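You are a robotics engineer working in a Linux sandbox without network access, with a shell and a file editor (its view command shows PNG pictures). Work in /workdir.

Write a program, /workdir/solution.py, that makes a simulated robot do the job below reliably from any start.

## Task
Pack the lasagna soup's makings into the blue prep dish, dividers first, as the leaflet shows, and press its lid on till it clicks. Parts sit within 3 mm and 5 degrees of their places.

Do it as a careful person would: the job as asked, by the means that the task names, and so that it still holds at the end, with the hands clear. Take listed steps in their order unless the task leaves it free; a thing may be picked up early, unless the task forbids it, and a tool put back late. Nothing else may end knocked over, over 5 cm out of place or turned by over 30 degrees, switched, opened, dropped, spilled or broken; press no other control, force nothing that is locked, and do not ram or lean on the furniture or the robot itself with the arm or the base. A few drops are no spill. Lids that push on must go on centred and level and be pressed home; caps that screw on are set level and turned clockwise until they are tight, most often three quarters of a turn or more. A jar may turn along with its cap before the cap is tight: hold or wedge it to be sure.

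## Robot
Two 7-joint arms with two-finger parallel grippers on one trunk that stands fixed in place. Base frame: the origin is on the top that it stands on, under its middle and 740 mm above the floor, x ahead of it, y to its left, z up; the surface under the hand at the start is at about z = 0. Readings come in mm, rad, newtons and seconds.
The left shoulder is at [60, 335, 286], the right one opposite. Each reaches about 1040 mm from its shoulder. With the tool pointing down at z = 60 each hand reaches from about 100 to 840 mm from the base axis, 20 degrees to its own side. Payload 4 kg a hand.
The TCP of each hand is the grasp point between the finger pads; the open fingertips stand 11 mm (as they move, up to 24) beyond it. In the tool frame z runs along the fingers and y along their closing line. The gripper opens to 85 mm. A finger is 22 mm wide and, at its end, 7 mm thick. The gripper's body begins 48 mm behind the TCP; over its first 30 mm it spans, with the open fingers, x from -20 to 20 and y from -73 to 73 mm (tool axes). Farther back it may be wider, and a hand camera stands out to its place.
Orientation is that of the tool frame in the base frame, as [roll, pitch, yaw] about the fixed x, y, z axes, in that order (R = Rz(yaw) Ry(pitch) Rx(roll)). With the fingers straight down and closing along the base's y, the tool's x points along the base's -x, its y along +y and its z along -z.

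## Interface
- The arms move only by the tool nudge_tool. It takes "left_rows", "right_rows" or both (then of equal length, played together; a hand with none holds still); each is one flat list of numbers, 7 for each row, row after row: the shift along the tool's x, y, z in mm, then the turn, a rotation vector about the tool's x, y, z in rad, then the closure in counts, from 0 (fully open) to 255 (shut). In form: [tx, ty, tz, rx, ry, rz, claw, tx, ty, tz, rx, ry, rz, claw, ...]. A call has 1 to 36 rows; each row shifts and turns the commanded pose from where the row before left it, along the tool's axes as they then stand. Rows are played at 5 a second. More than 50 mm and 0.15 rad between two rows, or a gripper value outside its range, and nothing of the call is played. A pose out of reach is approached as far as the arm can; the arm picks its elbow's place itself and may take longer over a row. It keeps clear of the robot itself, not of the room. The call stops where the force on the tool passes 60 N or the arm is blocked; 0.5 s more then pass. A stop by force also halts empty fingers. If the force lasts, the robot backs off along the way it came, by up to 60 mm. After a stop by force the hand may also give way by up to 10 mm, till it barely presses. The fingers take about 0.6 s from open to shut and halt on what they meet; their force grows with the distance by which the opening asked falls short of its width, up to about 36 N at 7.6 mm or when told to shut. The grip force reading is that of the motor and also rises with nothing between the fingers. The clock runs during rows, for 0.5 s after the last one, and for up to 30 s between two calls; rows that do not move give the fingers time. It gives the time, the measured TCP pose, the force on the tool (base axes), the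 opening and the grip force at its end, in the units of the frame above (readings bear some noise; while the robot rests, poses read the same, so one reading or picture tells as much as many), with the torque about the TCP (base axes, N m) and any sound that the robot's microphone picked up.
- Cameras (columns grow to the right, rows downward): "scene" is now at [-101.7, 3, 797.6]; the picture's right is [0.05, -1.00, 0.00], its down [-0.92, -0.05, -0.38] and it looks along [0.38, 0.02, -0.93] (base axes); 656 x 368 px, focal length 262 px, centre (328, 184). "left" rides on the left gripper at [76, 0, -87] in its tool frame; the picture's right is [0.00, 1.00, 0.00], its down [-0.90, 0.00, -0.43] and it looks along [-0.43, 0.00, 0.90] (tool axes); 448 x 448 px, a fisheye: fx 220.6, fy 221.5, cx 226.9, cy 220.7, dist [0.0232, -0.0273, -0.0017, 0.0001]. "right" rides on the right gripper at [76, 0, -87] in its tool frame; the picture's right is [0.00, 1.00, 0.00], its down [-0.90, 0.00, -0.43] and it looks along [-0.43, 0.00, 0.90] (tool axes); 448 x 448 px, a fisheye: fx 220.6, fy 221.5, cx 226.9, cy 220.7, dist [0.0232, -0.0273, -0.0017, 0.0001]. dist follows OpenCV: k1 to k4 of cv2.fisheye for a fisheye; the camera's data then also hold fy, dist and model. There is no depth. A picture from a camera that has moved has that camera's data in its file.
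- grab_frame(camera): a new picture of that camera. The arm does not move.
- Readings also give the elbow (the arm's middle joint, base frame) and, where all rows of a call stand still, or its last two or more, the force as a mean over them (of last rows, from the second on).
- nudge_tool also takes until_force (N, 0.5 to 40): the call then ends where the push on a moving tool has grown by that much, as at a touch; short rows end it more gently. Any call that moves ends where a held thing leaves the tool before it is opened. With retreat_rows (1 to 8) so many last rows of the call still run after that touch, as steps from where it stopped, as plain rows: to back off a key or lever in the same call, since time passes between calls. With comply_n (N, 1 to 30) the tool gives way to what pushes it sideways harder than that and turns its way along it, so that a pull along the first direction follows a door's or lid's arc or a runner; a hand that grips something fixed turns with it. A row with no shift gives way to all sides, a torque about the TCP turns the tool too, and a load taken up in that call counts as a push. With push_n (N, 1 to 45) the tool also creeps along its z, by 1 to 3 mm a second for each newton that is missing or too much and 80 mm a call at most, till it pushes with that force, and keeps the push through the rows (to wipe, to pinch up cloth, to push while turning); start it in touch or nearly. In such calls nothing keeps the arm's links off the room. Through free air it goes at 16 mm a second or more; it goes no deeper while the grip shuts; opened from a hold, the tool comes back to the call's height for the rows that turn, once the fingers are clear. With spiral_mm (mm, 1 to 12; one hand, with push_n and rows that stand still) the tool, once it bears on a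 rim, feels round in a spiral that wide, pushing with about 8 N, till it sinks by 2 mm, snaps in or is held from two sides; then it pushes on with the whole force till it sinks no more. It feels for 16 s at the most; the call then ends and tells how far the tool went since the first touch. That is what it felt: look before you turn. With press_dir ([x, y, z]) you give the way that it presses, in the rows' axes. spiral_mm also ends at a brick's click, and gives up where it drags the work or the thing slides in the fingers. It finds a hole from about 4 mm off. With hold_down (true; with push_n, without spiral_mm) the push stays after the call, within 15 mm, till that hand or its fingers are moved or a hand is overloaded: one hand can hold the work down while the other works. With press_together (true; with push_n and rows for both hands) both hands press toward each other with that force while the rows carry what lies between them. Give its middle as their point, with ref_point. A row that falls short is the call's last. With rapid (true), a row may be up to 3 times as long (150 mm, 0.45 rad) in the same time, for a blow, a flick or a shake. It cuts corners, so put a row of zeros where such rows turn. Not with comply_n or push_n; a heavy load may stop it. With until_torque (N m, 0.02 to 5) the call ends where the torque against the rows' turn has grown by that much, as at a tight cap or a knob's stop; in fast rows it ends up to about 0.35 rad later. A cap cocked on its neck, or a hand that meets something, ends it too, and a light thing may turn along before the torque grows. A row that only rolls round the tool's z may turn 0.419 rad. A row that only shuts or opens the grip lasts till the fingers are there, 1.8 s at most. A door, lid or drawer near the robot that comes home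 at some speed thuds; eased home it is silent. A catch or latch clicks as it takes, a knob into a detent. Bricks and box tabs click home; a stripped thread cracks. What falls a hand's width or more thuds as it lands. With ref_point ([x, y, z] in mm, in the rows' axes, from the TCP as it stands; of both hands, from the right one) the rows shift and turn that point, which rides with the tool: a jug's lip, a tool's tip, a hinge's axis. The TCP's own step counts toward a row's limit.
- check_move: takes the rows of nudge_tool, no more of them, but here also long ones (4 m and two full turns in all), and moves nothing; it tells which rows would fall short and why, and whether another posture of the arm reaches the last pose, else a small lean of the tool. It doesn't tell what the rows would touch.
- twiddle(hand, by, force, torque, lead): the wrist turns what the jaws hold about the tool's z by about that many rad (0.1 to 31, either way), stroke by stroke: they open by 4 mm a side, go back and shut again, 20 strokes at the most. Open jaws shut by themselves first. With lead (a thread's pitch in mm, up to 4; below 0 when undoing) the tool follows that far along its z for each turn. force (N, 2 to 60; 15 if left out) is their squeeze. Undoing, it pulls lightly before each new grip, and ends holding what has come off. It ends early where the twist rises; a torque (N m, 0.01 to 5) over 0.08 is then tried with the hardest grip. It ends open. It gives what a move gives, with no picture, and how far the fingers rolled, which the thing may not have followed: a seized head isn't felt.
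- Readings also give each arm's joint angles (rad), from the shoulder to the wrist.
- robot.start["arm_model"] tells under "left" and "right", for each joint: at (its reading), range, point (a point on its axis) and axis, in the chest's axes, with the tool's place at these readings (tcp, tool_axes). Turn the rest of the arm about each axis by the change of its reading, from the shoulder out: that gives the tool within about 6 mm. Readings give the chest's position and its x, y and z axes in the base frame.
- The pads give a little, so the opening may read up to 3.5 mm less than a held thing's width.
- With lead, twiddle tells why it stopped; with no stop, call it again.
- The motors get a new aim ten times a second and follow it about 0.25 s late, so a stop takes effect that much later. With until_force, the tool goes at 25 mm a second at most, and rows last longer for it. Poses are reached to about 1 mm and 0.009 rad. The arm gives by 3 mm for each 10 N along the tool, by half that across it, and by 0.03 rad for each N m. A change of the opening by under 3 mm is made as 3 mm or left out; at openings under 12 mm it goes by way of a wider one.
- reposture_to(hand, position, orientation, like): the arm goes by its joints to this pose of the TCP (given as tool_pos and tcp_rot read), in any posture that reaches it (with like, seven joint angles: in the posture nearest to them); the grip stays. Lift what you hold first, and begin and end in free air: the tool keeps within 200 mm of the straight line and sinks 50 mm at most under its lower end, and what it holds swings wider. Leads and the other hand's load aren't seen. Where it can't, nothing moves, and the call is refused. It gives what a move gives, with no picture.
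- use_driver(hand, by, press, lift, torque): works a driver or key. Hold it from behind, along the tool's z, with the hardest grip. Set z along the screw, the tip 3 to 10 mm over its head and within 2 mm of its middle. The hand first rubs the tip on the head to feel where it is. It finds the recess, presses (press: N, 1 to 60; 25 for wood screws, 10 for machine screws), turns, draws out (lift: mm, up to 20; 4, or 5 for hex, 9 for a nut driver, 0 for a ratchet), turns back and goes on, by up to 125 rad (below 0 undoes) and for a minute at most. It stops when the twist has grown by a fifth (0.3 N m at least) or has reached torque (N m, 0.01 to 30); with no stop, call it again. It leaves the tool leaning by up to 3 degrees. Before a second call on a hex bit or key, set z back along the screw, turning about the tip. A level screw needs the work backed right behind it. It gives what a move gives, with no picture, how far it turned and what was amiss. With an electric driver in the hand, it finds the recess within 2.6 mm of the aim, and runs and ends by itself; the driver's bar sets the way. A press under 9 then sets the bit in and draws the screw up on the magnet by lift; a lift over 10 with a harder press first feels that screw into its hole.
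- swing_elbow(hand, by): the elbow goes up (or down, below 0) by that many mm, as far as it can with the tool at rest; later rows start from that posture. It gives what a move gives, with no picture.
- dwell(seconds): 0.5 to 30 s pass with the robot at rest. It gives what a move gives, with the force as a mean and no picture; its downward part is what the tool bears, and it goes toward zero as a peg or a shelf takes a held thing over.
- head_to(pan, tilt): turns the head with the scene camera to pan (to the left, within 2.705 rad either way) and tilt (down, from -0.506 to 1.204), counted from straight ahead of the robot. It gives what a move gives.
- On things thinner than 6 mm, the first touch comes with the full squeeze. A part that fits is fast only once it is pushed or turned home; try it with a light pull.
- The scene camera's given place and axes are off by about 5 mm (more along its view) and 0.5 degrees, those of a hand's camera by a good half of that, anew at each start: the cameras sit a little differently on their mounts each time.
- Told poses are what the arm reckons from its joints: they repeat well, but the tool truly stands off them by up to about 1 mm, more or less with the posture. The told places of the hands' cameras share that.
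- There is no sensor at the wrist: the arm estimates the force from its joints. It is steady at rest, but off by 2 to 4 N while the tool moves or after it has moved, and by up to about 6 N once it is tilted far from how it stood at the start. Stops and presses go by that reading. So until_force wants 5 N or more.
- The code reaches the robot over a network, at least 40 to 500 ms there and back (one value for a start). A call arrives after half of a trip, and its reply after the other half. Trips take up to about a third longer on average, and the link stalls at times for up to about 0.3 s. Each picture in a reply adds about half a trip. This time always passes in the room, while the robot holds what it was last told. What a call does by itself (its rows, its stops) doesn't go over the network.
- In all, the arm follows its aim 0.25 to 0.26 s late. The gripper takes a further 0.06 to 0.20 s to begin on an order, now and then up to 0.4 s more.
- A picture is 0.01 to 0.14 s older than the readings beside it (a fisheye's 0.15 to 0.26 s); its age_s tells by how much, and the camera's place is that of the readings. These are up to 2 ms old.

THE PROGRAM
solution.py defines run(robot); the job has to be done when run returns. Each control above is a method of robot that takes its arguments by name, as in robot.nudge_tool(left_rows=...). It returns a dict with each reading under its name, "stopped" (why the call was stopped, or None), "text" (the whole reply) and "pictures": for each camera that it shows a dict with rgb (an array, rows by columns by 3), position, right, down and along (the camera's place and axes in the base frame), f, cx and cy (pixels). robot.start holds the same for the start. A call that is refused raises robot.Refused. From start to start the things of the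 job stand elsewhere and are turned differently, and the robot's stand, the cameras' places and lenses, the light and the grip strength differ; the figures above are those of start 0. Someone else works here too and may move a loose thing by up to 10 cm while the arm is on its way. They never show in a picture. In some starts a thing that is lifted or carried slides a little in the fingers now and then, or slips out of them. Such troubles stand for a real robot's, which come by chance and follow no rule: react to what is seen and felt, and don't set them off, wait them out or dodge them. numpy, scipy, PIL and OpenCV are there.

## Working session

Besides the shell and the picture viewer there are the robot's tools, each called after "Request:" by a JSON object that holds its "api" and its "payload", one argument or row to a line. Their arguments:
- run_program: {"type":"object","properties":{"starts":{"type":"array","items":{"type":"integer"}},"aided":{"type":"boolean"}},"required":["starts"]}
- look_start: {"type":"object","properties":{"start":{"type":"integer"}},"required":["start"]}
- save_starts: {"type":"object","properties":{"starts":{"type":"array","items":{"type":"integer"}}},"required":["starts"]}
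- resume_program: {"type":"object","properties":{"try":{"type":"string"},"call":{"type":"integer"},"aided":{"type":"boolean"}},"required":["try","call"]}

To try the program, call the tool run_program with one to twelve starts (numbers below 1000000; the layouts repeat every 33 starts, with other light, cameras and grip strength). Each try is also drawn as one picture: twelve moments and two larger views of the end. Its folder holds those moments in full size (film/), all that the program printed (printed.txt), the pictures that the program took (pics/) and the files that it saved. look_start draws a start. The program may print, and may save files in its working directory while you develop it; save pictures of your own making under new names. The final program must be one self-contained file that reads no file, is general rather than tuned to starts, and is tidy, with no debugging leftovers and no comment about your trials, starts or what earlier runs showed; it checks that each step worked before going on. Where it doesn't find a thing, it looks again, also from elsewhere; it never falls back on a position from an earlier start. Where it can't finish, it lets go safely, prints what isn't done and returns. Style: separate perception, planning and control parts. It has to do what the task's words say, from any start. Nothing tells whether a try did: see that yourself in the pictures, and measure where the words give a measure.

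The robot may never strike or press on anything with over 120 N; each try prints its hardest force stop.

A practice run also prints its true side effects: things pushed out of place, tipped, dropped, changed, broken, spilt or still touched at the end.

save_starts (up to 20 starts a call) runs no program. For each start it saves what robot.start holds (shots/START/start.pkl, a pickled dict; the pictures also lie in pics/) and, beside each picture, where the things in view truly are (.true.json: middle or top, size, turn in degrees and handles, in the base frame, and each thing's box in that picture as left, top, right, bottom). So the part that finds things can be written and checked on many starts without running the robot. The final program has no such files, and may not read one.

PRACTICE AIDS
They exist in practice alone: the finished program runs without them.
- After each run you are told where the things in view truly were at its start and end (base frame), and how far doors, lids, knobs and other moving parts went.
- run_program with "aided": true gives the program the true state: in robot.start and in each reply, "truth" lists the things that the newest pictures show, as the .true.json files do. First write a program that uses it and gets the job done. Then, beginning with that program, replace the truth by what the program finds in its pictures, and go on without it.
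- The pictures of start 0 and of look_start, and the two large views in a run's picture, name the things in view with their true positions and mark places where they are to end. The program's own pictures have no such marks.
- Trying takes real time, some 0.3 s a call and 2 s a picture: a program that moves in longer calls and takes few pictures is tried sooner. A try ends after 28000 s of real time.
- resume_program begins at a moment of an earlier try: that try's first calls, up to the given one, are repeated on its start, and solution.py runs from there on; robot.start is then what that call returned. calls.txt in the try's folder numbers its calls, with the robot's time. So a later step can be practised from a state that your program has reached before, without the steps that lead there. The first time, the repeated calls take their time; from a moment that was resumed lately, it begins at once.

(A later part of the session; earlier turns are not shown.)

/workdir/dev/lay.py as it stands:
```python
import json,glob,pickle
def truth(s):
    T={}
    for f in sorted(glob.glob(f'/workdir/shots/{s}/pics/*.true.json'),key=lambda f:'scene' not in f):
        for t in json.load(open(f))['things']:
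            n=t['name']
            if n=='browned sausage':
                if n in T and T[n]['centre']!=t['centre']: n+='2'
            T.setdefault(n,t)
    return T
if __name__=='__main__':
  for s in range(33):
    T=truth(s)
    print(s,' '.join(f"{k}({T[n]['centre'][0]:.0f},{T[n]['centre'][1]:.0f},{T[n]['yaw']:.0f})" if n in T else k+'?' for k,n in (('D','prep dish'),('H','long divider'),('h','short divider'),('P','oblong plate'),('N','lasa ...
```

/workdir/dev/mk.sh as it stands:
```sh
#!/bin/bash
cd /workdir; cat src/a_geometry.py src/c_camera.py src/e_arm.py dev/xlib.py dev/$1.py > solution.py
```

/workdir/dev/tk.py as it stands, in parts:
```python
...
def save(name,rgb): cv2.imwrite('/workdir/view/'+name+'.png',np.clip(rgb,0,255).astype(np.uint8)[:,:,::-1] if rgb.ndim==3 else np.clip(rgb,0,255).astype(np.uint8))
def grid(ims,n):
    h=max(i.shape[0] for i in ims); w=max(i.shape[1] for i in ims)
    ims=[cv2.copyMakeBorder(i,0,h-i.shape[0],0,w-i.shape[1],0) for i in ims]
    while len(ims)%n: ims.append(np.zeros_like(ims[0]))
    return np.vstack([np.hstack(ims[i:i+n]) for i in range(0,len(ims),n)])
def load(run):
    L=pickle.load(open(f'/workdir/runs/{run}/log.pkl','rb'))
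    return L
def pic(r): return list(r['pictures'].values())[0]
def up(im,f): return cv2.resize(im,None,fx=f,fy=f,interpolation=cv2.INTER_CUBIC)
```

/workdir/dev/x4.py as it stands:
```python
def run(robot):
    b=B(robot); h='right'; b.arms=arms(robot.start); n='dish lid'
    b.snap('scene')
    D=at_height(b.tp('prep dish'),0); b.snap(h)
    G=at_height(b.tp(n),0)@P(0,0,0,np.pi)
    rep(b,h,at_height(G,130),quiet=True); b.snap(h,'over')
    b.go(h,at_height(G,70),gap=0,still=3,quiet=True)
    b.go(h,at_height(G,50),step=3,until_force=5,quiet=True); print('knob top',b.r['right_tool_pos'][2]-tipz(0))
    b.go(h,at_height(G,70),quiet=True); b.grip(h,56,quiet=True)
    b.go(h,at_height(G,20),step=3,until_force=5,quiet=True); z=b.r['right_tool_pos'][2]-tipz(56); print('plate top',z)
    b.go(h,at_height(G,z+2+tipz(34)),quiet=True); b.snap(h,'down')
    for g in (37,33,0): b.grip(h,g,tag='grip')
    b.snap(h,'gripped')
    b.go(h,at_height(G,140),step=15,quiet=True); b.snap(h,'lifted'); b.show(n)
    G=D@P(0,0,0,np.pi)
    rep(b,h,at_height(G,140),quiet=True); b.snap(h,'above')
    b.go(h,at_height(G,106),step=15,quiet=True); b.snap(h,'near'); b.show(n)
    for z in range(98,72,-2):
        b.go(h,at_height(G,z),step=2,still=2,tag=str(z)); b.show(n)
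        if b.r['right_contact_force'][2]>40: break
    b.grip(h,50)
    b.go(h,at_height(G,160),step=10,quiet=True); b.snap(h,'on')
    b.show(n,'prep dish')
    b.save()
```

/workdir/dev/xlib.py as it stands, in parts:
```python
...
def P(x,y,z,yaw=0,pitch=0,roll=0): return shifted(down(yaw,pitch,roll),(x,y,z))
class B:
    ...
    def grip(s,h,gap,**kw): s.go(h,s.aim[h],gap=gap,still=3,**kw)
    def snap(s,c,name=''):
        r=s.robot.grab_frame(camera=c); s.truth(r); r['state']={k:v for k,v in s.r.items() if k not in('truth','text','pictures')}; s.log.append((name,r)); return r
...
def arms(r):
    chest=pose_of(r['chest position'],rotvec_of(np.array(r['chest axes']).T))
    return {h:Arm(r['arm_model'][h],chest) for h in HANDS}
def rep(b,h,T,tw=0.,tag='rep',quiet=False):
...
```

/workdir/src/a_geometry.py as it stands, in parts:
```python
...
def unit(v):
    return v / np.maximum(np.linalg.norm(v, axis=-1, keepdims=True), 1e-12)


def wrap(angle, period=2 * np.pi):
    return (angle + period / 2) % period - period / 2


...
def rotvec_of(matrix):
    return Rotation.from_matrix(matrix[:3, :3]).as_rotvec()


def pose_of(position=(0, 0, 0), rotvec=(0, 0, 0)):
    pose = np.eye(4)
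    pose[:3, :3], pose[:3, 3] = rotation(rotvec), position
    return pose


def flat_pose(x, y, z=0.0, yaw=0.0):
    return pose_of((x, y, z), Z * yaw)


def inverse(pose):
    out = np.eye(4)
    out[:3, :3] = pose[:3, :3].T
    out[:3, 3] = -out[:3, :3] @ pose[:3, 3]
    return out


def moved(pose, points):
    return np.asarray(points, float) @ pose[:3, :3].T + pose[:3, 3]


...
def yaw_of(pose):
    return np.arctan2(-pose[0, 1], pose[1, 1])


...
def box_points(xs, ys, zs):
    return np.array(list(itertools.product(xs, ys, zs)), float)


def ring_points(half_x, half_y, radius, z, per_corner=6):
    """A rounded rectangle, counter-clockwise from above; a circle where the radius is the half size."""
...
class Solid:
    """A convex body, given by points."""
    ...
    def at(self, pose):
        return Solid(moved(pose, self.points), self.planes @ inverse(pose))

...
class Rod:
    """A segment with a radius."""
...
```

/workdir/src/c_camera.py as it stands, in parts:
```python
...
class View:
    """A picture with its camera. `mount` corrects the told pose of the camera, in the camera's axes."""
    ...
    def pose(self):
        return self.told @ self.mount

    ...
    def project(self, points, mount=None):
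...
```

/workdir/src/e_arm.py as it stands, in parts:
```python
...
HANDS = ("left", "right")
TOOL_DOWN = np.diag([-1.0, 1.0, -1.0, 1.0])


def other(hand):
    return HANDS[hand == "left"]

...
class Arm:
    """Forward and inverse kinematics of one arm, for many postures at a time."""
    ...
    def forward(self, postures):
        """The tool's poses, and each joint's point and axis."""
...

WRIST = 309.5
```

Request:
{"api": "resume_program", "payload": {
  "try": "014_start17",
  "call": 128,
  "aided": true
}}

```text
start 17: the program ran to its end; ended at 279 s after 37 calls; force stops 0; side effects: none; picture: runs/015_start17/film.png
truly, at the start (base frame, mm): prep dish middle [359.0, 192.0, 29.0], turned -176.0 degrees; long divider middle [302.0, -218.0, 30.0], turned -113.0 degrees; short divider middle [257.0, -200.0, 30.0], turned -113.0 degrees; browned sausage middle [466.0, 425.0, 19.0], turned -85.0 degrees; browned sausage middle [516.0, 426.0, 19.0], turned -90.0 degrees; lasagna noodle bundle middle [302.0, 375.0, 13.0], turned -144.0 degrees; onion tub middle [299.0, 0.0, 21.0], turned -166.0 degrees; spinach tub middle [162.0, 296.0, 21.0], turned -77.0 degrees; dish lid middle [613.0, -193.0, 17.0], turned 169.0 degrees; oblong plate middle [491.0, 425.0, 6.0], turned -88.0 degrees; divider holder middle [279.0, -209.0, 10.0], turned -113.0 degrees; leaflet middle [693.0, 153.0, 133.0], turned -93.0 degrees
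truly, at the end (base frame, mm): prep dish middle [359.0, 192.0, 29.0], turned -176.0 degrees; long divider middle [359.0, 192.0, 30.0], turned -176.0 degrees; short divider middle [329.0, 190.0, 30.0], turned -86.0 degrees; browned sausage middle [400.0, 143.0, 20.0], turned -176.0 degrees; browned sausage middle [398.0, 172.0, 20.0], turned -175.0 degrees; lasagna noodle bundle middle [321.0, 422.0, 13.0], turned -139.0 degrees; onion tub middle [293.0, 149.0, 27.0], turned 38.0 degrees; spinach tub middle [162.0, 296.0, 21.0], turned -77.0 degrees; dish lid middle [613.0, -193.0, 17.0], turned 169.0 degrees; oblong plate middle [491.0, 425.0, 6.0], turned -88.0 degrees; leaflet middle [693.0, 153.0, 133.0], turned -93.0 degrees; divider holder middle [279.0, -209.0, 10.0], turned -113.0 degrees
TH dish lid [613.0, -193.0, 17.0] 169.0 tilt 0 [0.0, 33.0] in dish [-226.5  401.8   17. ] 345.0
94 r [358.7 191.7  93.9] err [-0.3 -0.3 -0.1] [ 2  0 -2] F [-2.5, 1.4, 0.1] gap 0.0 31.9  
   TRUTH dish lid [613.0, -193.0, 17.0] 169.0 tilt 0 [0.0, 33.0] in dish [-226.5  401.8   17. ] 345.0
92 r [358.9 192.   91.7] err [-0.1  0.  -0.3] [ 4  0 -2] F [-1.7, 1.0, 1.3] gap 0.0 32.3  
   TRUTH dish lid [613.0, -193.0, 17.0] 169.0 tilt 0 [0.0, 33.0] in dish [-226.5  401.8   17. ] 345.0
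90 r [358.9 191.6  89.9] err [-0.1 -0.4 -0.1] [ 4  0 -2] F [-2.4, 0.8, -0.5] gap 0.0 32.1  
   TRUTH dish lid [613.0, -193.0, 17.0] 169.0 tilt 0 [0.0, 33.0] in dish [-226.5  401.8   17. ] 345.0
88 r [358.9 192.   88.1] err [-0.1  0.   0.1] [ 4  0 -2] F [-1.1, 1.9, 0.0] gap 0.0 32.1  
   TRUTH dish lid [613.0, -193.0, 17.0] 169.0 tilt 0 [0.0, 33.0] in dish [-226.5  401.8   17. ] 345.0
86 r [358.8 191.8  85.9] err [-0.2 -0.2 -0.1] [ 4  0 -2] F [-2.1, -0.3, -0.3] gap 0.0 32.4  
   TRUTH dish lid [613.0, -193.0, 17.0] 169.0 tilt 0 [0.0, 33.0] in dish [-226.5  401.8   17. ] 345.0
84 r [358.9 191.9  83.8] err [-0.1 -0.1 -0.2] [ 2  0 -2] F [-1.9, 1.2, 1.4] gap 0.0 32.1  
   TRUTH dish lid [613.0, -193.0, 17.0] 169.0 tilt 0 [0.0, 33.0] in dish [-226.5  401.8   17. ] 345.0
82 r [358.8 191.8  82.1] err [-0.2 -0.2  0.1] [ 4  0 -2] F [-2.9, 0.9, 1.3] gap 0.0 31.9  
   TRUTH dish lid [613.0, -193.0, 17.0] 169.0 tilt 0 [0.0, 33.0] in dish [-226.5  401.8   17. ] 345.0
80 r [358.8 192.   80. ] err [-0.2  0.   0. ] [ 1  2 -2] F [-1.5, 0.3, -0.3] gap 0.0 32.0  
   TRUTH dish lid [613.0, -193.0, 17.0] 169.0 tilt 0 [0.0, 33.0] in dish [-226.5  401.8   17. ] 345.0
78 r [358.8 192.   78. ] err [-0.2  0.   0. ] [ 4  0 -2] F [-3.1, 2.3, 0.8] gap 0.0 32.2  
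   TRUTH dish lid [613.0, -193.0, 17.0] 169.0 tilt 0 [0.0, 33.0] in dish [-226.5  401.8   17. ] 345.0
76 r [359.  192.5  77.6] err [0.  0.5 1.6] [ 4  0 -2] F [-2.8, 1.9, 2.1] gap 0.0 29.3  
   TRUTH dish lid [613.0, -193.0, 17.0] 169.0 tilt 0 [0.0, 33.0] in dish [-226.5  401.8   17. ] 345.0
74 r [359.  192.7  77.5] err [0.  0.7 3.5] [ 6  0 -1] F [-3.6, 1.3, 5.4] gap 0.0 30.5  
   TRUTH dish lid [613.0, -193.0, 17.0] 169.0 tilt 0 [0.0, 33.0] in dish [-226.5  401.8   17. ] 345.0
 r [358.9 192.7  77.7] err [-0.1  0.7  3.7] [ 1  2 -1] F [-0.9, 2.1, 0.9] gap 49.5 0.0  
   TRUTH dish lid [613.0, -193.0, 17.0] 169.0 tilt 0 [0.0, 33.0] in dish [-226.5  401.8   17. ] 345.0
   TRUTH prep dish [359.0, 192.0, 29.0] -176.0 tilt 0 [0.0, 58.0] in dish [ 0.  0. 29.] 0.0
```

```bash
cd /workdir; head -12 runs/015_start17/printed.txt | cut -c1-200; cd dev; python3 - <<'E'
from tk import *
L=load('015_start17'); print([n for n,r in L]); save('a',grid([pic(r)['rgb'] for n,r in L[1:]],4))
E
```

```text
knob top 32.76364791498327
plate top 35.78497377870819
grip r [ 612.3 -192.9   60.7] err [-0.7  0.1 -0.4] [5 8 6] F [-2.0, 2.5, -0.6] gap 37.5 0.0  
grip r [ 612.3 -192.9   60.7] err [-0.7  0.1 -0.4] [5 8 6] F [-2.1, 2.6, -0.6] gap 33.5 0.1  
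grip r [ 612.3 -192.9   60.7] err [-0.7  0.1 -0.4] [5 8 6] F [-2.1, 2.5, -0.5] gap 0.0 31.8  
   TRUTH dish lid [613.0, -193.0, 17.0] 169.0 tilt 0 [0.0, 33.0] in dish [-226.5  401.8   17. ] 345.0
   TRUTH dish lid [613.0, -193.0, 17.0] 169.0 tilt 0 [0.0, 33.0] in dish [-226.5  401.8   17. ] 345.0
98 r [358.9 191.6  97.8] err [-0.1 -0.4 -0.2] [ 1  2 -2] F [-2.0, 0.3, 1.4] gap 0.0 31.8  
   TRUTH dish lid [613.0, -193.0, 17.0] 169.0 tilt 0 [0.0, 33.0] in dish [-226.5  401.8   17. ] 345.0
96 r [358.6 191.5  95.8] err [-0.4 -0.5 -0.2] [ 2  0 -2] F [-2.1, 0.1, 0.3] gap 0.0 31.9  
   TRUTH dish lid [613.0, -193.0, 17.0] 169.0 tilt 0 [0.0, 33.0] in dish [-226.5  401.8   17. ] 345.0
94 r [358.7 191.7  93.9] err [-0.3 -0.3 -0.1] [ 2  0 -2] F [-2.5, 1.4, 0.1] gap 0.0 31.9  
['', '', 'over', 'down', 'gripped', 'lifted', 'above', 'near', 'on']
```

View /workdir/view/a.png

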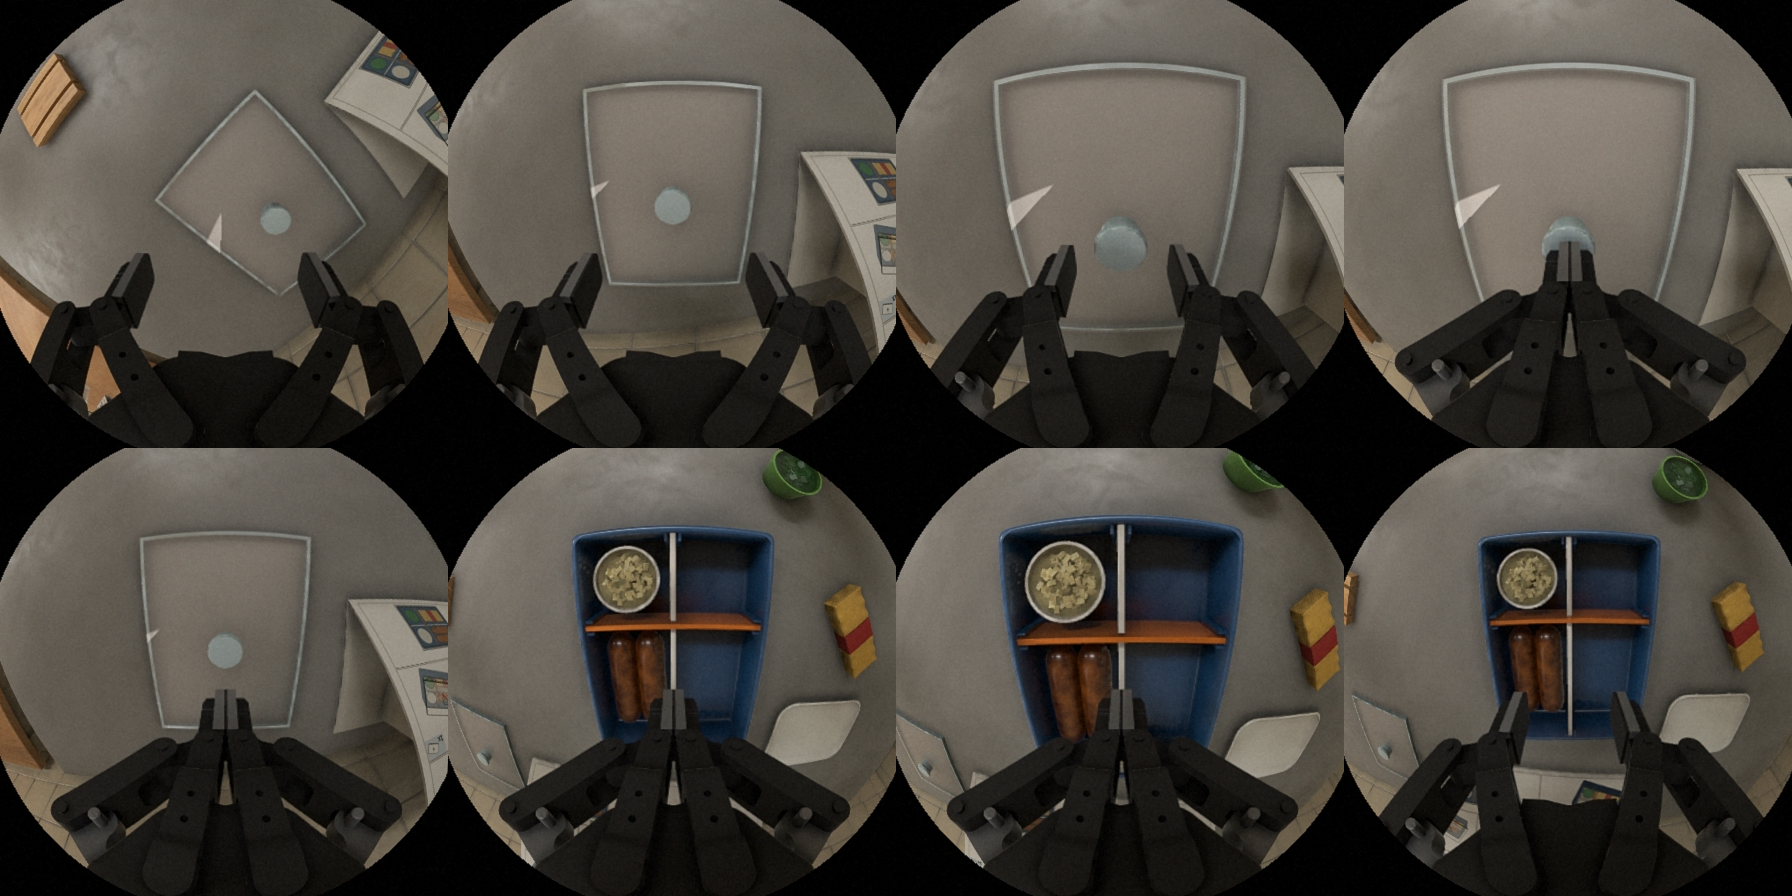

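```bash
cd /workdir; sed -i 's/until_force=5/until_force=10/g; s/for z in range(98,72,-2)/for z in range(96,72,-2)/' dev/x4.py; dev/mk.sh x4
```

```text
(no output)
```

Request:
{"api": "resume_program", "payload": {
  "try": "014_start17",
  "call": 128,
  "aided": true
}}

```text
start 17: the program ran to its end; ended at 282 s after 36 calls; force stops 0; side effects: none; picture: runs/016_start17/film.png
truly, at the start (base frame, mm): prep dish middle [359.0, 192.0, 29.0], turned -176.0 degrees; long divider middle [302.0, -218.0, 30.0], turned -113.0 degrees; short divider middle [257.0, -200.0, 30.0], turned -113.0 degrees; browned sausage middle [466.0, 425.0, 19.0], turned -85.0 degrees; browned sausage middle [516.0, 426.0, 19.0], turned -90.0 degrees; lasagna noodle bundle middle [302.0, 375.0, 13.0], turned -144.0 degrees; onion tub middle [299.0, 0.0, 21.0], turned -166.0 degrees; spinach tub middle [162.0, 296.0, 21.0], turned -77.0 degrees; dish lid middle [613.0, -193.0, 17.0], turned 169.0 degrees; oblong plate middle [491.0, 425.0, 6.0], turned -88.0 degrees; divider holder middle [279.0, -209.0, 10.0], turned -113.0 degrees; leaflet middle [693.0, 153.0, 133.0], turned -93.0 degrees
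truly, at the end (base frame, mm): prep dish middle [358.0, 192.0, 29.0], turned -176.0 degrees; long divider middle [359.0, 192.0, 30.0], turned -176.0 degrees; short divider middle [328.0, 190.0, 30.0], turned -86.0 degrees; browned sausage middle [400.0, 142.0, 20.0], turned -176.0 degrees; browned sausage middle [398.0, 172.0, 20.0], turned -175.0 degrees; lasagna noodle bundle middle [321.0, 422.0, 13.0], turned -139.0 degrees; onion tub middle [293.0, 149.0, 27.0], turned 38.0 degrees; spinach tub middle [162.0, 296.0, 21.0], turned -77.0 degrees; dish lid middle [358.0, 192.0, 67.0], turned -176.0 degrees; oblong plate middle [458.0, 458.0, 6.0], turned -94.0 degrees; leaflet middle [655.0, 412.0, 133.0], turned -122.0 degrees; divider holder middle [279.0, -209.0, 10.0], turned -113.0 degrees
 r [359.1 191.9  96.2] err [ 0.1 -0.1  0.2] [ 2 -2  4] F [-1.9, 0.4, -1.0] gap 33.5 40.2  
   TRUTH dish lid [359.0, 192.0, 77.0] -176.0 tilt 0 [59.0, 94.0] in dish [ 0.  0. 77.] 0.0
94 r [359.  191.9  93.7] err [ 0.  -0.1 -0.3] [ 2 -2  4] F [-2.7, -1.0, -1.1] gap 33.5 39.7  
   TRUTH dish lid [359.0, 192.0, 74.0] -176.0 tilt 0 [57.0, 92.0] in dish [ 0.  0. 74.] 0.0
92 r [359.  192.   92.1] err [0.  0.  0.1] [ 2 -2  4] F [-2.4, 0.8, -0.8] gap 33.5 39.9  
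   TRUTH dish lid [359.0, 192.0, 73.0] -176.0 tilt 0 [55.0, 90.0] in dish [ 0.  0. 73.] 0.0
90 r [359.1 191.9  90.1] err [ 0.1 -0.1  0.1] [ 2 -2  4] F [-1.4, 0.6, -0.4] gap 33.5 40.4  
   TRUTH dish lid [359.0, 192.0, 71.0] -176.0 tilt 0 [53.0, 88.0] in dish [ 0.  0. 71.] 0.0
88 r [359.1 192.3  88. ] err [0.1 0.3 0. ] [ 2 -2  4] F [-0.5, 0.1, 1.4] gap 33.5 39.9  
   TRUTH dish lid [359.0, 192.0, 69.0] -176.0 tilt 0 [51.0, 86.0] in dish [ 0.  0. 69.] 0.0
86 r [359.1 192.3  87.4] err [0.1 0.3 1.4] [ 2 -3  4] F [-1.7, -1.4, 4.6] gap 33.5 39.7  
   TRUTH dish lid [359.0, 192.0, 68.0] -176.0 tilt 0 [51.0, 84.0] in dish [ 0.  0. 68.] 0.0
84 r [359.1 192.4  87.3] err [0.1 0.4 3.3] [ 2 -3  4] F [-2.1, -2.3, 8.1] gap 33.5 39.1  
   TRUTH dish lid [359.0, 193.0, 68.0] -176.0 tilt 0 [51.0, 84.0] in dish [-0.1 -1.  68. ] 0.0
82 r [359.1 192.5  87.3] err [0.1 0.5 5.3] [ 2 -3  4] F [-2.7, -3.4, 11.3] gap 33.5 39.5  
   TRUTH dish lid [359.0, 193.0, 68.0] -176.0 tilt 0 [51.0, 84.0] in dish [-0.1 -1.  68. ] 0.0
80 r [359.1 192.5  87.2] err [0.1 0.5 7.2] [ 4 -3  4] F [-3.2, -2.9, 13.8] gap 33.5 39.6  
   TRUTH dish lid [359.0, 193.0, 68.0] -176.0 tilt 0 [51.0, 84.0] in dish [-0.1 -1.  68. ] 0.0
78 r [359.2 192.5  87.1] err [0.2 0.5 9.1] [ 4 -3  4] F [-3.7, -4.0, 16.8] gap 33.5 39.5  
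   TRUTH dish lid [359.0, 193.0, 67.0] -176.0 tilt 0 [51.0, 84.0] in dish [-0.1 -1.  67. ] 0.0
76 r [359.1 191.9  86. ] err [ 0.1 -0.1 10. ] [6 0 2] F [-6.4, -8.5, 30.1] gap 33.5 39.8  {'heard': 'snap'}
   TRUTH dish lid [359.0, 192.0, 67.0] -176.0 tilt 0 [50.0, 83.0] in dish [ 0.  0. 67.] 0.0
74 r [359.3 192.3  84.3] err [ 0.3  0.3 10.3] [-1  0 -3] F [-8.8, -16.3, 45.2] gap 33.5 39.6  
   TRUTH dish lid [359.0, 192.0, 67.0] -176.0 tilt 0 [50.0, 83.0] in dish [ 0.  0. 67.] 0.0
 r [359.  191.8  84.2] err [-0.3 -0.5 -0.1] [0 0 0] F [-2.3, -0.4, 0.3] gap 50.0 0.1  
   TRUTH dish lid [358.0, 192.0, 67.0] -176.0 tilt 0 [50.0, 83.0] in dish [ 0.  0. 67.] 0.0
   TRUTH prep dish [358.0, 192.0, 29.0] -176.0 tilt 0 [0.0, 58.0] in dish [ 0.  0. 29.] 0.0
```

```bash
cd /workdir; head -12 runs/016_start17/printed.txt | cut -c1-200; cd dev; python3 - <<'E'
from tk import *
L=load('016_start17'); print([n for n,r in L]); save('a',grid([pic(r)['rgb'] for n,r in L[3:]],3))
E
```

```text
knob top 32.46364791498327
plate top 10.88497377870819
grip r [ 613.  -192.8   35.6] err [ 0.   0.2 -0.6] [ 1 -2 -2] F [-1.7, -0.2, -1.3] gap 37.5 0.1  
grip r [ 613.  -193.    35.6] err [ 0.   0.  -0.6] [ 1 -2 -2] F [-1.5, -0.4, -0.7] gap 33.5 0.3  
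grip r [ 613.  -193.    35.8] err [ 0.   0.  -0.4] [2 0 0] F [-0.6, 0.8, 0.6] gap 33.5 39.7  
   TRUTH dish lid [613.0, -193.0, 120.0] 169.0 tilt 0 [103.0, 136.0] in dish [-226.5  401.8  120. ] 345.0
   TRUTH dish lid [359.0, 192.0, 86.0] -176.0 tilt 0 [69.0, 103.0] in dish [ 0.  0. 86.] 0.0
96 r [359.1 191.9  96.2] err [ 0.1 -0.1  0.2] [ 2 -2  4] F [-1.9, 0.4, -1.0] gap 33.5 40.2  
   TRUTH dish lid [359.0, 192.0, 77.0] -176.0 tilt 0 [59.0, 94.0] in dish [ 0.  0. 77.] 0.0
94 r [359.  191.9  93.7] err [ 0.  -0.1 -0.3] [ 2 -2  4] F [-2.7, -1.0, -1.1] gap 33.5 39.7  
   TRUTH dish lid [359.0, 192.0, 74.0] -176.0 tilt 0 [57.0, 92.0] in dish [ 0.  0. 74.] 0.0
92 r [359.  192.   92.1] err [0.  0.  0.1] [ 2 -2  4] F [-2.4, 0.8, -0.8] gap 33.5 39.9  
['', '', 'over', 'down', 'gripped', 'lifted', 'above', 'near', 'on']
```

View /workdir/view/a.png

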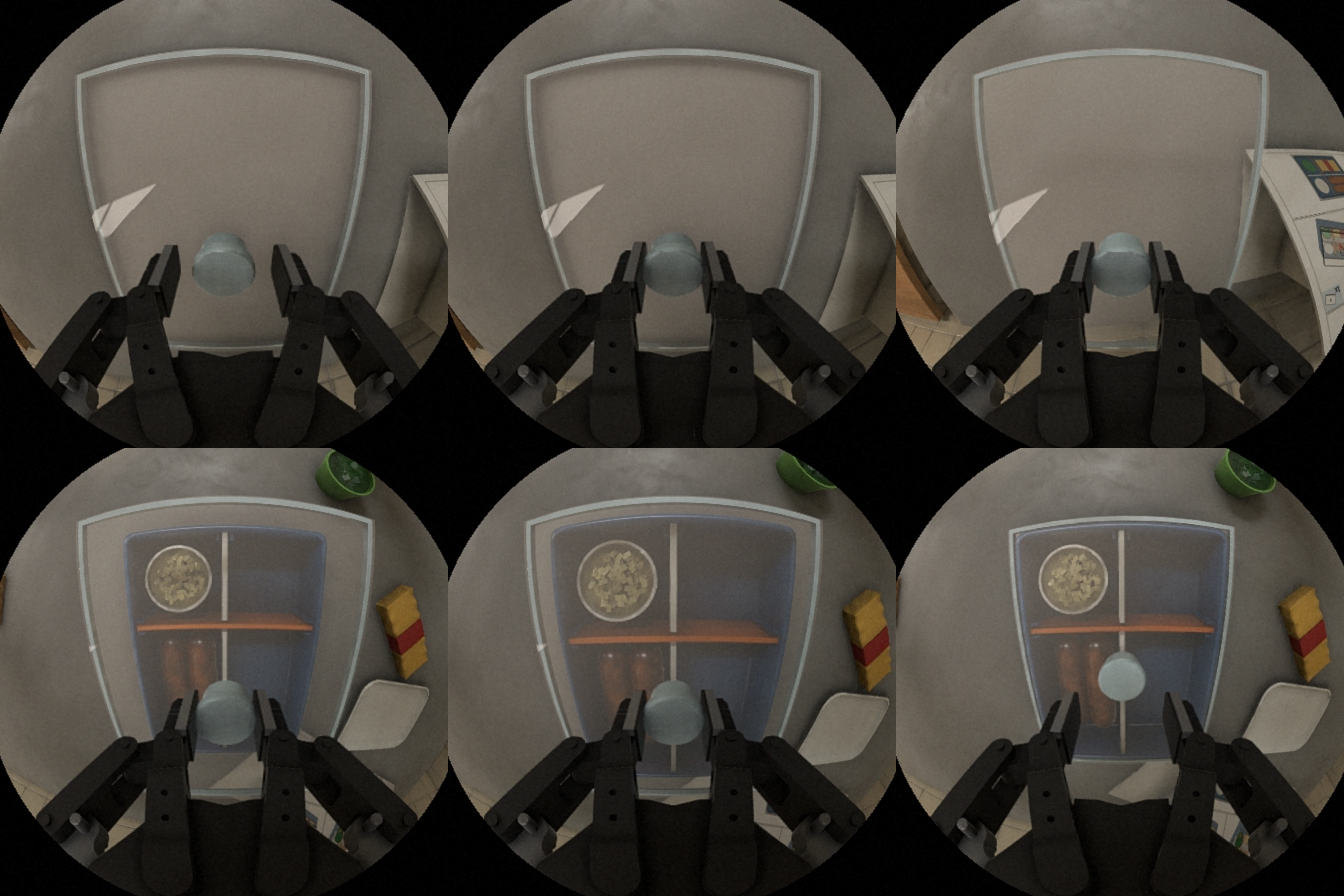

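```bash
cd /workdir; df -h . | tail -1; cat > src/b_things.py <<'E'

# ======================================================================================================
# The things of the job
# ======================================================================================================

FLOOR, DIVIDER_TOP, RIM = 6.0, 54.0, 58.0  # heights in the dish
CROSSING = 30.0  # where the dividers cross, along the dish from its middle
SKIRT, LID_TOP, KNOB = 8.0, 11.0, 34.0  # the lid's inner depth, the height of its plate, its knob's width
SHEET_FOOT, SHEET_TOP = np.array([0, -96.5, 0]), np.array([0, 44.5, 265])  # the leaflet's slope
FULL_TURN, HALF_TURN, ROUND = 2 * np.pi, np.pi, 0.0


def block(length, width, height, x=0.0, y=0.0, z=0.0):
    return Solid(box_points((x - length / 2, x + length / 2), (y - width / 2, y + width / 2), (z, z + height)))


def frustum(foot_radius, top_radius, low, high):
    return Solid(np.vstack([ring_points(r, r, r, z, 4) for r, z in ((foot_radius, low), (top_radius, high))]))


@dataclass(eq=False)
class Thing:
    """A thing's frame lies under its middle, with x along it. The dish's x points to its small compartments."""
    name: str
    shape: str
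    size: tuple
    period: float  # it looks the same after this turn
    place: np.ndarray = None  # its pose in the dish, as the leaflet shows it
    solids: list = None
    rest: float = 0.0  # the height of its underside where it waits
    pose: np.ndarray = None  # where it was last seen
    packed: bool = False

    def __post_init__(self):
        self.solids = self.solids or [block(*self.size)]

    def bodies(self, pose=None):
        return [solid.at(self.pose if pose is None else pose) for solid in self.solids]

    def nearest_alike(self, pose, to):
        """Of the poses that look like `pose`, the one that is turned most like `to`."""
        turn = yaw_of(inverse(pose) @ to)
        return pose @ flat_pose(0, 0, 0, turn - wrap(turn, self.period) if self.period else turn)


class Kit:
    """All things of the job; `parts` go into the dish in this order."""

    def __init__(self):
        walls = [block(220, 5, RIM, y=y) for y in (-77.5, 77.5)] + [block(5, 160, RIM, x=x) for x in (-107.5, 107.5)]
        stand = np.array([end + X * x for end in (SHEET_FOOT, SHEET_TOP, -SHEET_FOOT) for x in (-210, 210)])
        tub = [frustum(23, 27.5, 0, 42)]
        self.dish = Thing("prep dish", "dish", (220, 160, RIM), FULL_TURN, solids=walls)
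        self.leaflet = Thing("leaflet", "leaflet", (420, 193, 265), FULL_TURN, solids=[Solid(stand)])
        self.parts = [
            Thing("long divider", "long", (209, 4, 48), FULL_TURN, flat_pose(0, 0, FLOOR), rest=6),
            Thing("short divider", "short", (149, 4, 48), HALF_TURN, flat_pose(CROSSING, 0, FLOOR, np.pi / 2), rest=6),
            Thing("first sausage", "sausage", (109, 29, 28), HALF_TURN, flat_pose(-38, 54, FLOOR), rest=5),
            Thing("second sausage", "sausage", (109, 29, 28), HALF_TURN, flat_pose(-38, 22, FLOOR), rest=5),
            Thing("noodle bundle", "noodles", (114, 50, 26), HALF_TURN, flat_pose(-38, -38, FLOOR)),
            Thing("onion tub", "onion", (55, 55, 42), ROUND, flat_pose(68, 38, FLOOR, -np.pi / 4), tub),
            Thing("spinach tub", "spinach", (55, 55, 42), ROUND, flat_pose(68, -38, FLOOR, np.pi / 4), tub)]
        self.lid = Thing("lid", "lid", (229, 169, 33), HALF_TURN, flat_pose(0, 0, RIM - SKIRT),
                         [block(229, 169, LID_TOP), frustum(KNOB / 2, KNOB / 2, LID_TOP, 33)])
        self.things = [self.dish, self.leaflet, *self.parts, self.lid]

    def known(self, but=()):
        return [thing for thing in self.things if thing.pose is not None and thing not in but]

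    def goal(self, part):
        return self.dish.pose @ part.place

    def shift_dish(self, pose):
        """Note the dish's new pose; what is packed goes along."""
        for part in self.things:
            if part.packed:
                part.pose = pose @ inverse(self.dish.pose) @ part.pose
        self.dish.pose = pose
E
python3 - <<'E'
s=open('/workdir/src/e_arm.py').read()
s=s.replace('''

WRIST = 309.5
''','''

def fingertip(gap):
    """How far the fingertips stand beyond the TCP at an opening."""
    return np.sqrt(57.5 ** 2 - (gap / 2 - 5.5) ** 2) - 33


def hand_balls(gap):
    """Balls (x, y, z, radius) in the tool frame that cover the gripper and its camera."""
    side, tip = gap / 2, fingertip(gap)
    half = [(x, side + 4.5, tip - 5, 6) for x in (-5, 5)] \\
        + [(x, side + 6.5, tip - back, 7.5) for x in (-4, 4) for back in (16, 29)] \\
        + [(0, side + 12, tip - 56, 20), (0, 50, -62, 24), (80, 22, -103, 26), (80, 46, -103, 26)]
    middle = [(0, 0, -72, 38), (0, 0, -115, 46), (80, 0, -103, 26), (50, 0, -125, 34)]
    return np.vstack([half, np.array(half) * [1, -1, 1, 1], middle])


def links(joints):
    """The upper arm, the forearm and the wrist as (from, to, radius), given the joints' points."""
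    return [(joints[..., a, :], joints[..., b, :], radius) for a, b, radius in ((1, 3, 58), (3, 5, 52), (5, 6, 48))]
''').replace('''TOOL_DOWN = np.diag([-1.0, 1.0, -1.0, 1.0])
''','''TOOL_DOWN = np.diag([-1.0, 1.0, -1.0, 1.0])
WRIST = 309.5  # from the TCP back to the wrist's middle
OPEN = 85.0
TRUNK = [Rod((0, 0, 0), (5, 0, 170), 55), Rod((0, 0, 170), (-105, 0, 760), 42), Rod((-115, -40, 805), (-115, 40, 805), 60)]
''')
open('/workdir/src/e_arm.py','w').write(s)
E
cat > /tmp/t.py <<'E'
import sys,pickle; sys.path.insert(0,'/workdir/dev')
for f in ('a_geometry','b_things','c_camera','e_arm'): exec(open(f'/workdir/src/{f}.py').read())
from tk import save,grid,up,load,pic,rect
from lay import truth
out=[]
def draw(p,d,f):
    v=View('scene',p); im=up(v.rgb,f).clip(0,255).astype(np.uint8).copy()
    chest=pose_of(d0['chest position'],rotvec_of(np.array(d0['chest axes']).T))
    def ball(c,r,col):
        if (c-v.eye)@v.pose[:3,2]<r+30: return
        u=unit(c-v.eye); a=unit(np.cross(u,Z+.01)); b=np.cross(u,a); t=np.linspace(0,6.3,24)[:,None]
        cv2.polylines(im,[np.int32(v.project(c+r*(np.cos(t)*a+np.sin(t)*b))*f)],True,col,1)
    for h in HANDS:
        A=Arm(d0['arm_model'][h],chest); T,J,_=A.forward(np.array(d[h+'_joint angles']))
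        if p.get('model')!='fisheye' or np.linalg.norm(T[0,:3,3]-v.eye)>130:
            for b in hand_balls(d[h+'_finger_gap']): ball(moved(T[0],b[:3]),b[3],(255,0,0))
        for a,b,r in links(J[0])+[(J[0,0]*[1,1,0],J[0,1],52)]:
            for s in np.linspace(0,1,4): ball(a+s*(b-a),r,(0,160,0))
    for R in TRUNK:
        for s in np.linspace(0,1,5): ball(R.a+s*(R.b-R.a),R.radius,(0,0,255))
    return im
d0=pickle.load(open('/workdir/shots/1/start.pkl','rb')); out.append(draw(d0['pictures']['scene'],d0,2))
d0=pickle.load(open('/workdir/shots/17/start.pkl','rb')); L=load('011_start17')
for i in (0,3): r=L[i][1]; out.append(draw(pic(r),r['state'],1.64))
L=load('014_start17'); r=L[6][1]; out.append(draw(pic(r),r['state'],1.64))
save('a',np.vstack([grid(out[:2],2)[:736,:2040],cv2.copyMakeBorder(grid(out[2:],2),0,0,0,2040-2*735,0)]))
E
python3 /tmp/t.py
```

```text
/dev/vda        252G  1.7G   80G   3% /
```

View /workdir/view/a.png

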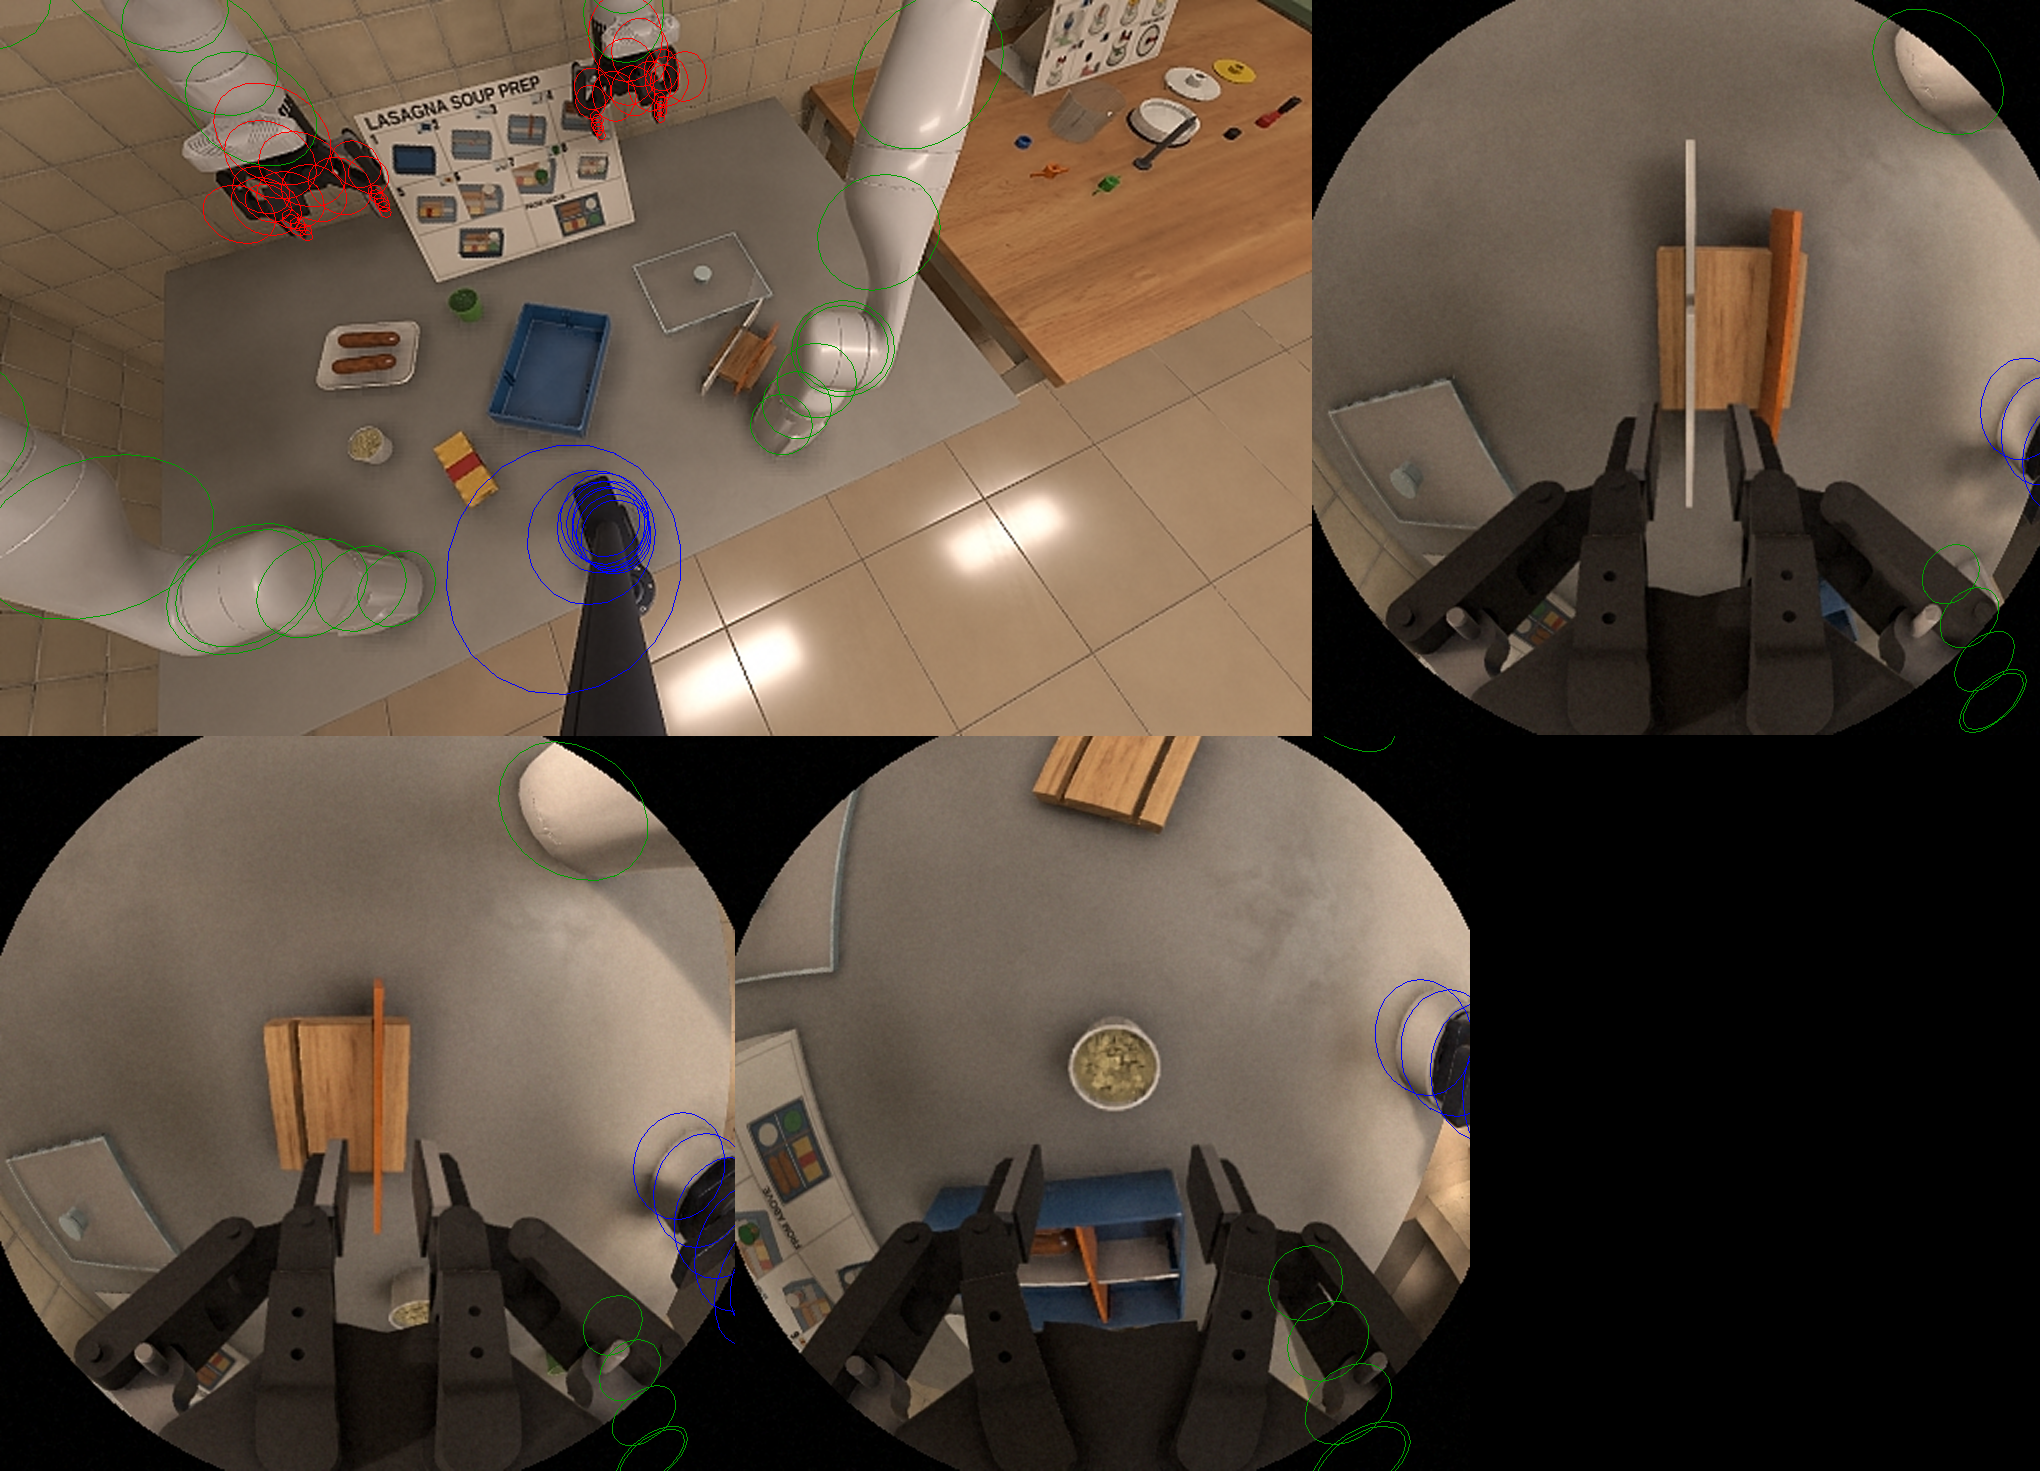

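```bash
cd /workdir; cat > dev/x4.py <<'E'
def run(robot):
    b=B(robot); b.arms=arms(robot.start)
    rep(b,'left',P(400,170,200,0)); b.grip('left',40)
    rep(b,'right',P(400,-150,260,-np.pi/2*3,1.2)); b.grip('right',85); b.snap('right')
    rep(b,'left',P(400,170,200,np.pi/2)); b.grip('left',40); b.snap('right')
    rep(b,'right',P(330,-80,300,2.9,1.0)); b.grip('right',85); b.snap('right')
    for h in HANDS:
        q=np.array([0.25,-0.15,0,0.9,0,1.9,b.r[h+'_joint angles'][6]]); T=b.arms[h].forward(q)[0][0]
        b.r=robot.reposture_to(hand=h,position=[float(x) for x in T[:3,3]],orientation=[float(x) for x in Rotation.from_matrix(T[:3,:3]).as_euler('xyz')],like=[float(x) for x in q]); print(b.r[h+'_joint angles'],b.r[h+'_tool_pos'],b.r['time_s'])
    b.snap('scene')
    for p,t in ((0,-0.3),(1.5,-0.1),(-1.5,-0.1)):
        b.r=robot.head_to(pan=p,tilt=t); b.snap('scene')
    b.save()
E
dev/mk.sh x4
```

```text
(no output)
```

Request:
{"api": "run_program", "payload": {
  "starts": [0],
  "aided": true
}}

```text
start 0: the program ran to its end; ended at 45 s after 20 calls; force stops 0; side effects: none; picture: runs/017_start0/film.png
truly, at the start (base frame, mm): prep dish middle [432.0, -75.0, 29.0], turned -76.0 degrees; long divider middle [186.0, -227.0, 30.0], turned -100.0 degrees; short divider middle [138.0, -219.0, 30.0], turned -100.0 degrees; browned sausage middle [441.0, 355.0, 19.0], turned -52.0 degrees; browned sausage middle [482.0, 384.0, 19.0], turned -57.0 degrees; lasagna noodle bundle middle [269.0, 196.0, 13.0], turned -39.0 degrees; onion tub middle [205.0, 11.0, 21.0], turned 68.0 degrees; spinach tub middle [500.0, 192.0, 21.0], turned 180.0 degrees; dish lid middle [501.0, -392.0, 17.0], turned -34.0 degrees; leaflet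 middle [700.0, 17.0, 133.0], turned -94.0 degrees; oblong plate middle [461.0, 370.0, 6.0], turned -55.0 degrees; divider holder middle [162.0, -223.0, 10.0], turned -100.0 degrees
truly, at the end (base frame, mm): prep dish middle [432.0, -75.0, 29.0], turned -76.0 degrees; long divider middle [186.0, -227.0, 30.0], turned -100.0 degrees; short divider middle [138.0, -219.0, 30.0], turned -100.0 degrees; browned sausage middle [441.0, 355.0, 19.0], turned -52.0 degrees; browned sausage middle [482.0, 384.0, 19.0], turned -57.0 degrees; lasagna noodle bundle middle [269.0, 196.0, 13.0], turned -39.0 degrees; onion tub middle [205.0, 11.0, 21.0], turned 68.0 degrees; spinach tub middle [500.0, 192.0, 21.0], turned 180.0 degrees; dish lid middle [501.0, -392.0, 17.0], turned -34.0 degrees
rep l [ True] q [ 0.44  0.29  0.    1.9  -0.    0.96  2.7 ] dq [-0.01  0.   -0.02 -0.01  0.01  0.01 -0.  ] max move 0.7 dt 2.6 err [0.4 0.1 0.5]  
 l [399.5 169.8 200.1] err [-0.5 -0.2  0.1] [ 2  2 -2] F [0.1, -1.4, 0.9] gap 40.5 0.1  
rep r [ True] q [-0.31  0.52  0.    2.13 -1.13  1.38 -0.47] dq [-0.02  0.   -0.02  0.   -0.   -0.01  0.  ] max move 2.82 dt 9.0 err [ 0.5  0.7 -0.1]  
 r [ 400.3 -149.3  259.9] err [ 0.3  0.7 -0.1] [ 4 -2 -2] F [2.0, -0.1, -2.9] gap 85.1 0.1  
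rep l [ True] q [ 0.44  0.29  0.    1.9  -0.    0.96  1.13] dq [-0.01  0.   -0.01 -0.    0.01  0.   -0.01] max move 1.56 dt 5.8 err [ 0.3 -0.1  0. ]  
 l [400.3 169.9 200. ] err [ 0.3 -0.1  0. ] [2 0 0] F [1.1, -0.8, 0.9] gap 40.5 0.1  
rep r [ True] q [ 0.08  0.77 -0.5   1.31 -0.35  1.87 -0.8 ] dq [-0.01  0.   -0.02  0.    0.   -0.01 -0.  ] max move 0.83 dt 3.6 err [-0.4  0.2  0.4]  
 r [329.6 -79.9 300.4] err [-0.4  0.1  0.4] [ 3 -1 -3] F [1.8, -2.2, -1.1] gap 85.1 0.0  
[0.311, -0.15, 0.035, 0.897, 0.021, 1.904, 1.112] [347.5, 255.3, 659.5] 32.0
[0.223, -0.148, -0.016, 0.897, -0.01, 1.902, -0.806] [347.7, -254.8, 659.1] 35.3
```

```bash
cd /workdir; python3 - <<'E'
s=open('/tmp/t.py').read().split("d0=pickle.load(open('/workdir/shots/1/")[0]
s+='''
d0=pickle.load(open('/workdir/shots/0/start.pkl','rb')); L=load('017_start0')
out=[draw(pic(r),r['state'],1.5) for n,r in L[:3]]
o2=[pic(r)['rgb'][:,:,:] for n,r in L[3:]]
save('a',np.vstack([grid(out,3),cv2.resize(grid(o2,4),(2016,283))]))
'''
open('/tmp/t2.py','w').write(s)
E
python3 /tmp/t2.py
```

```text
(no output)
```

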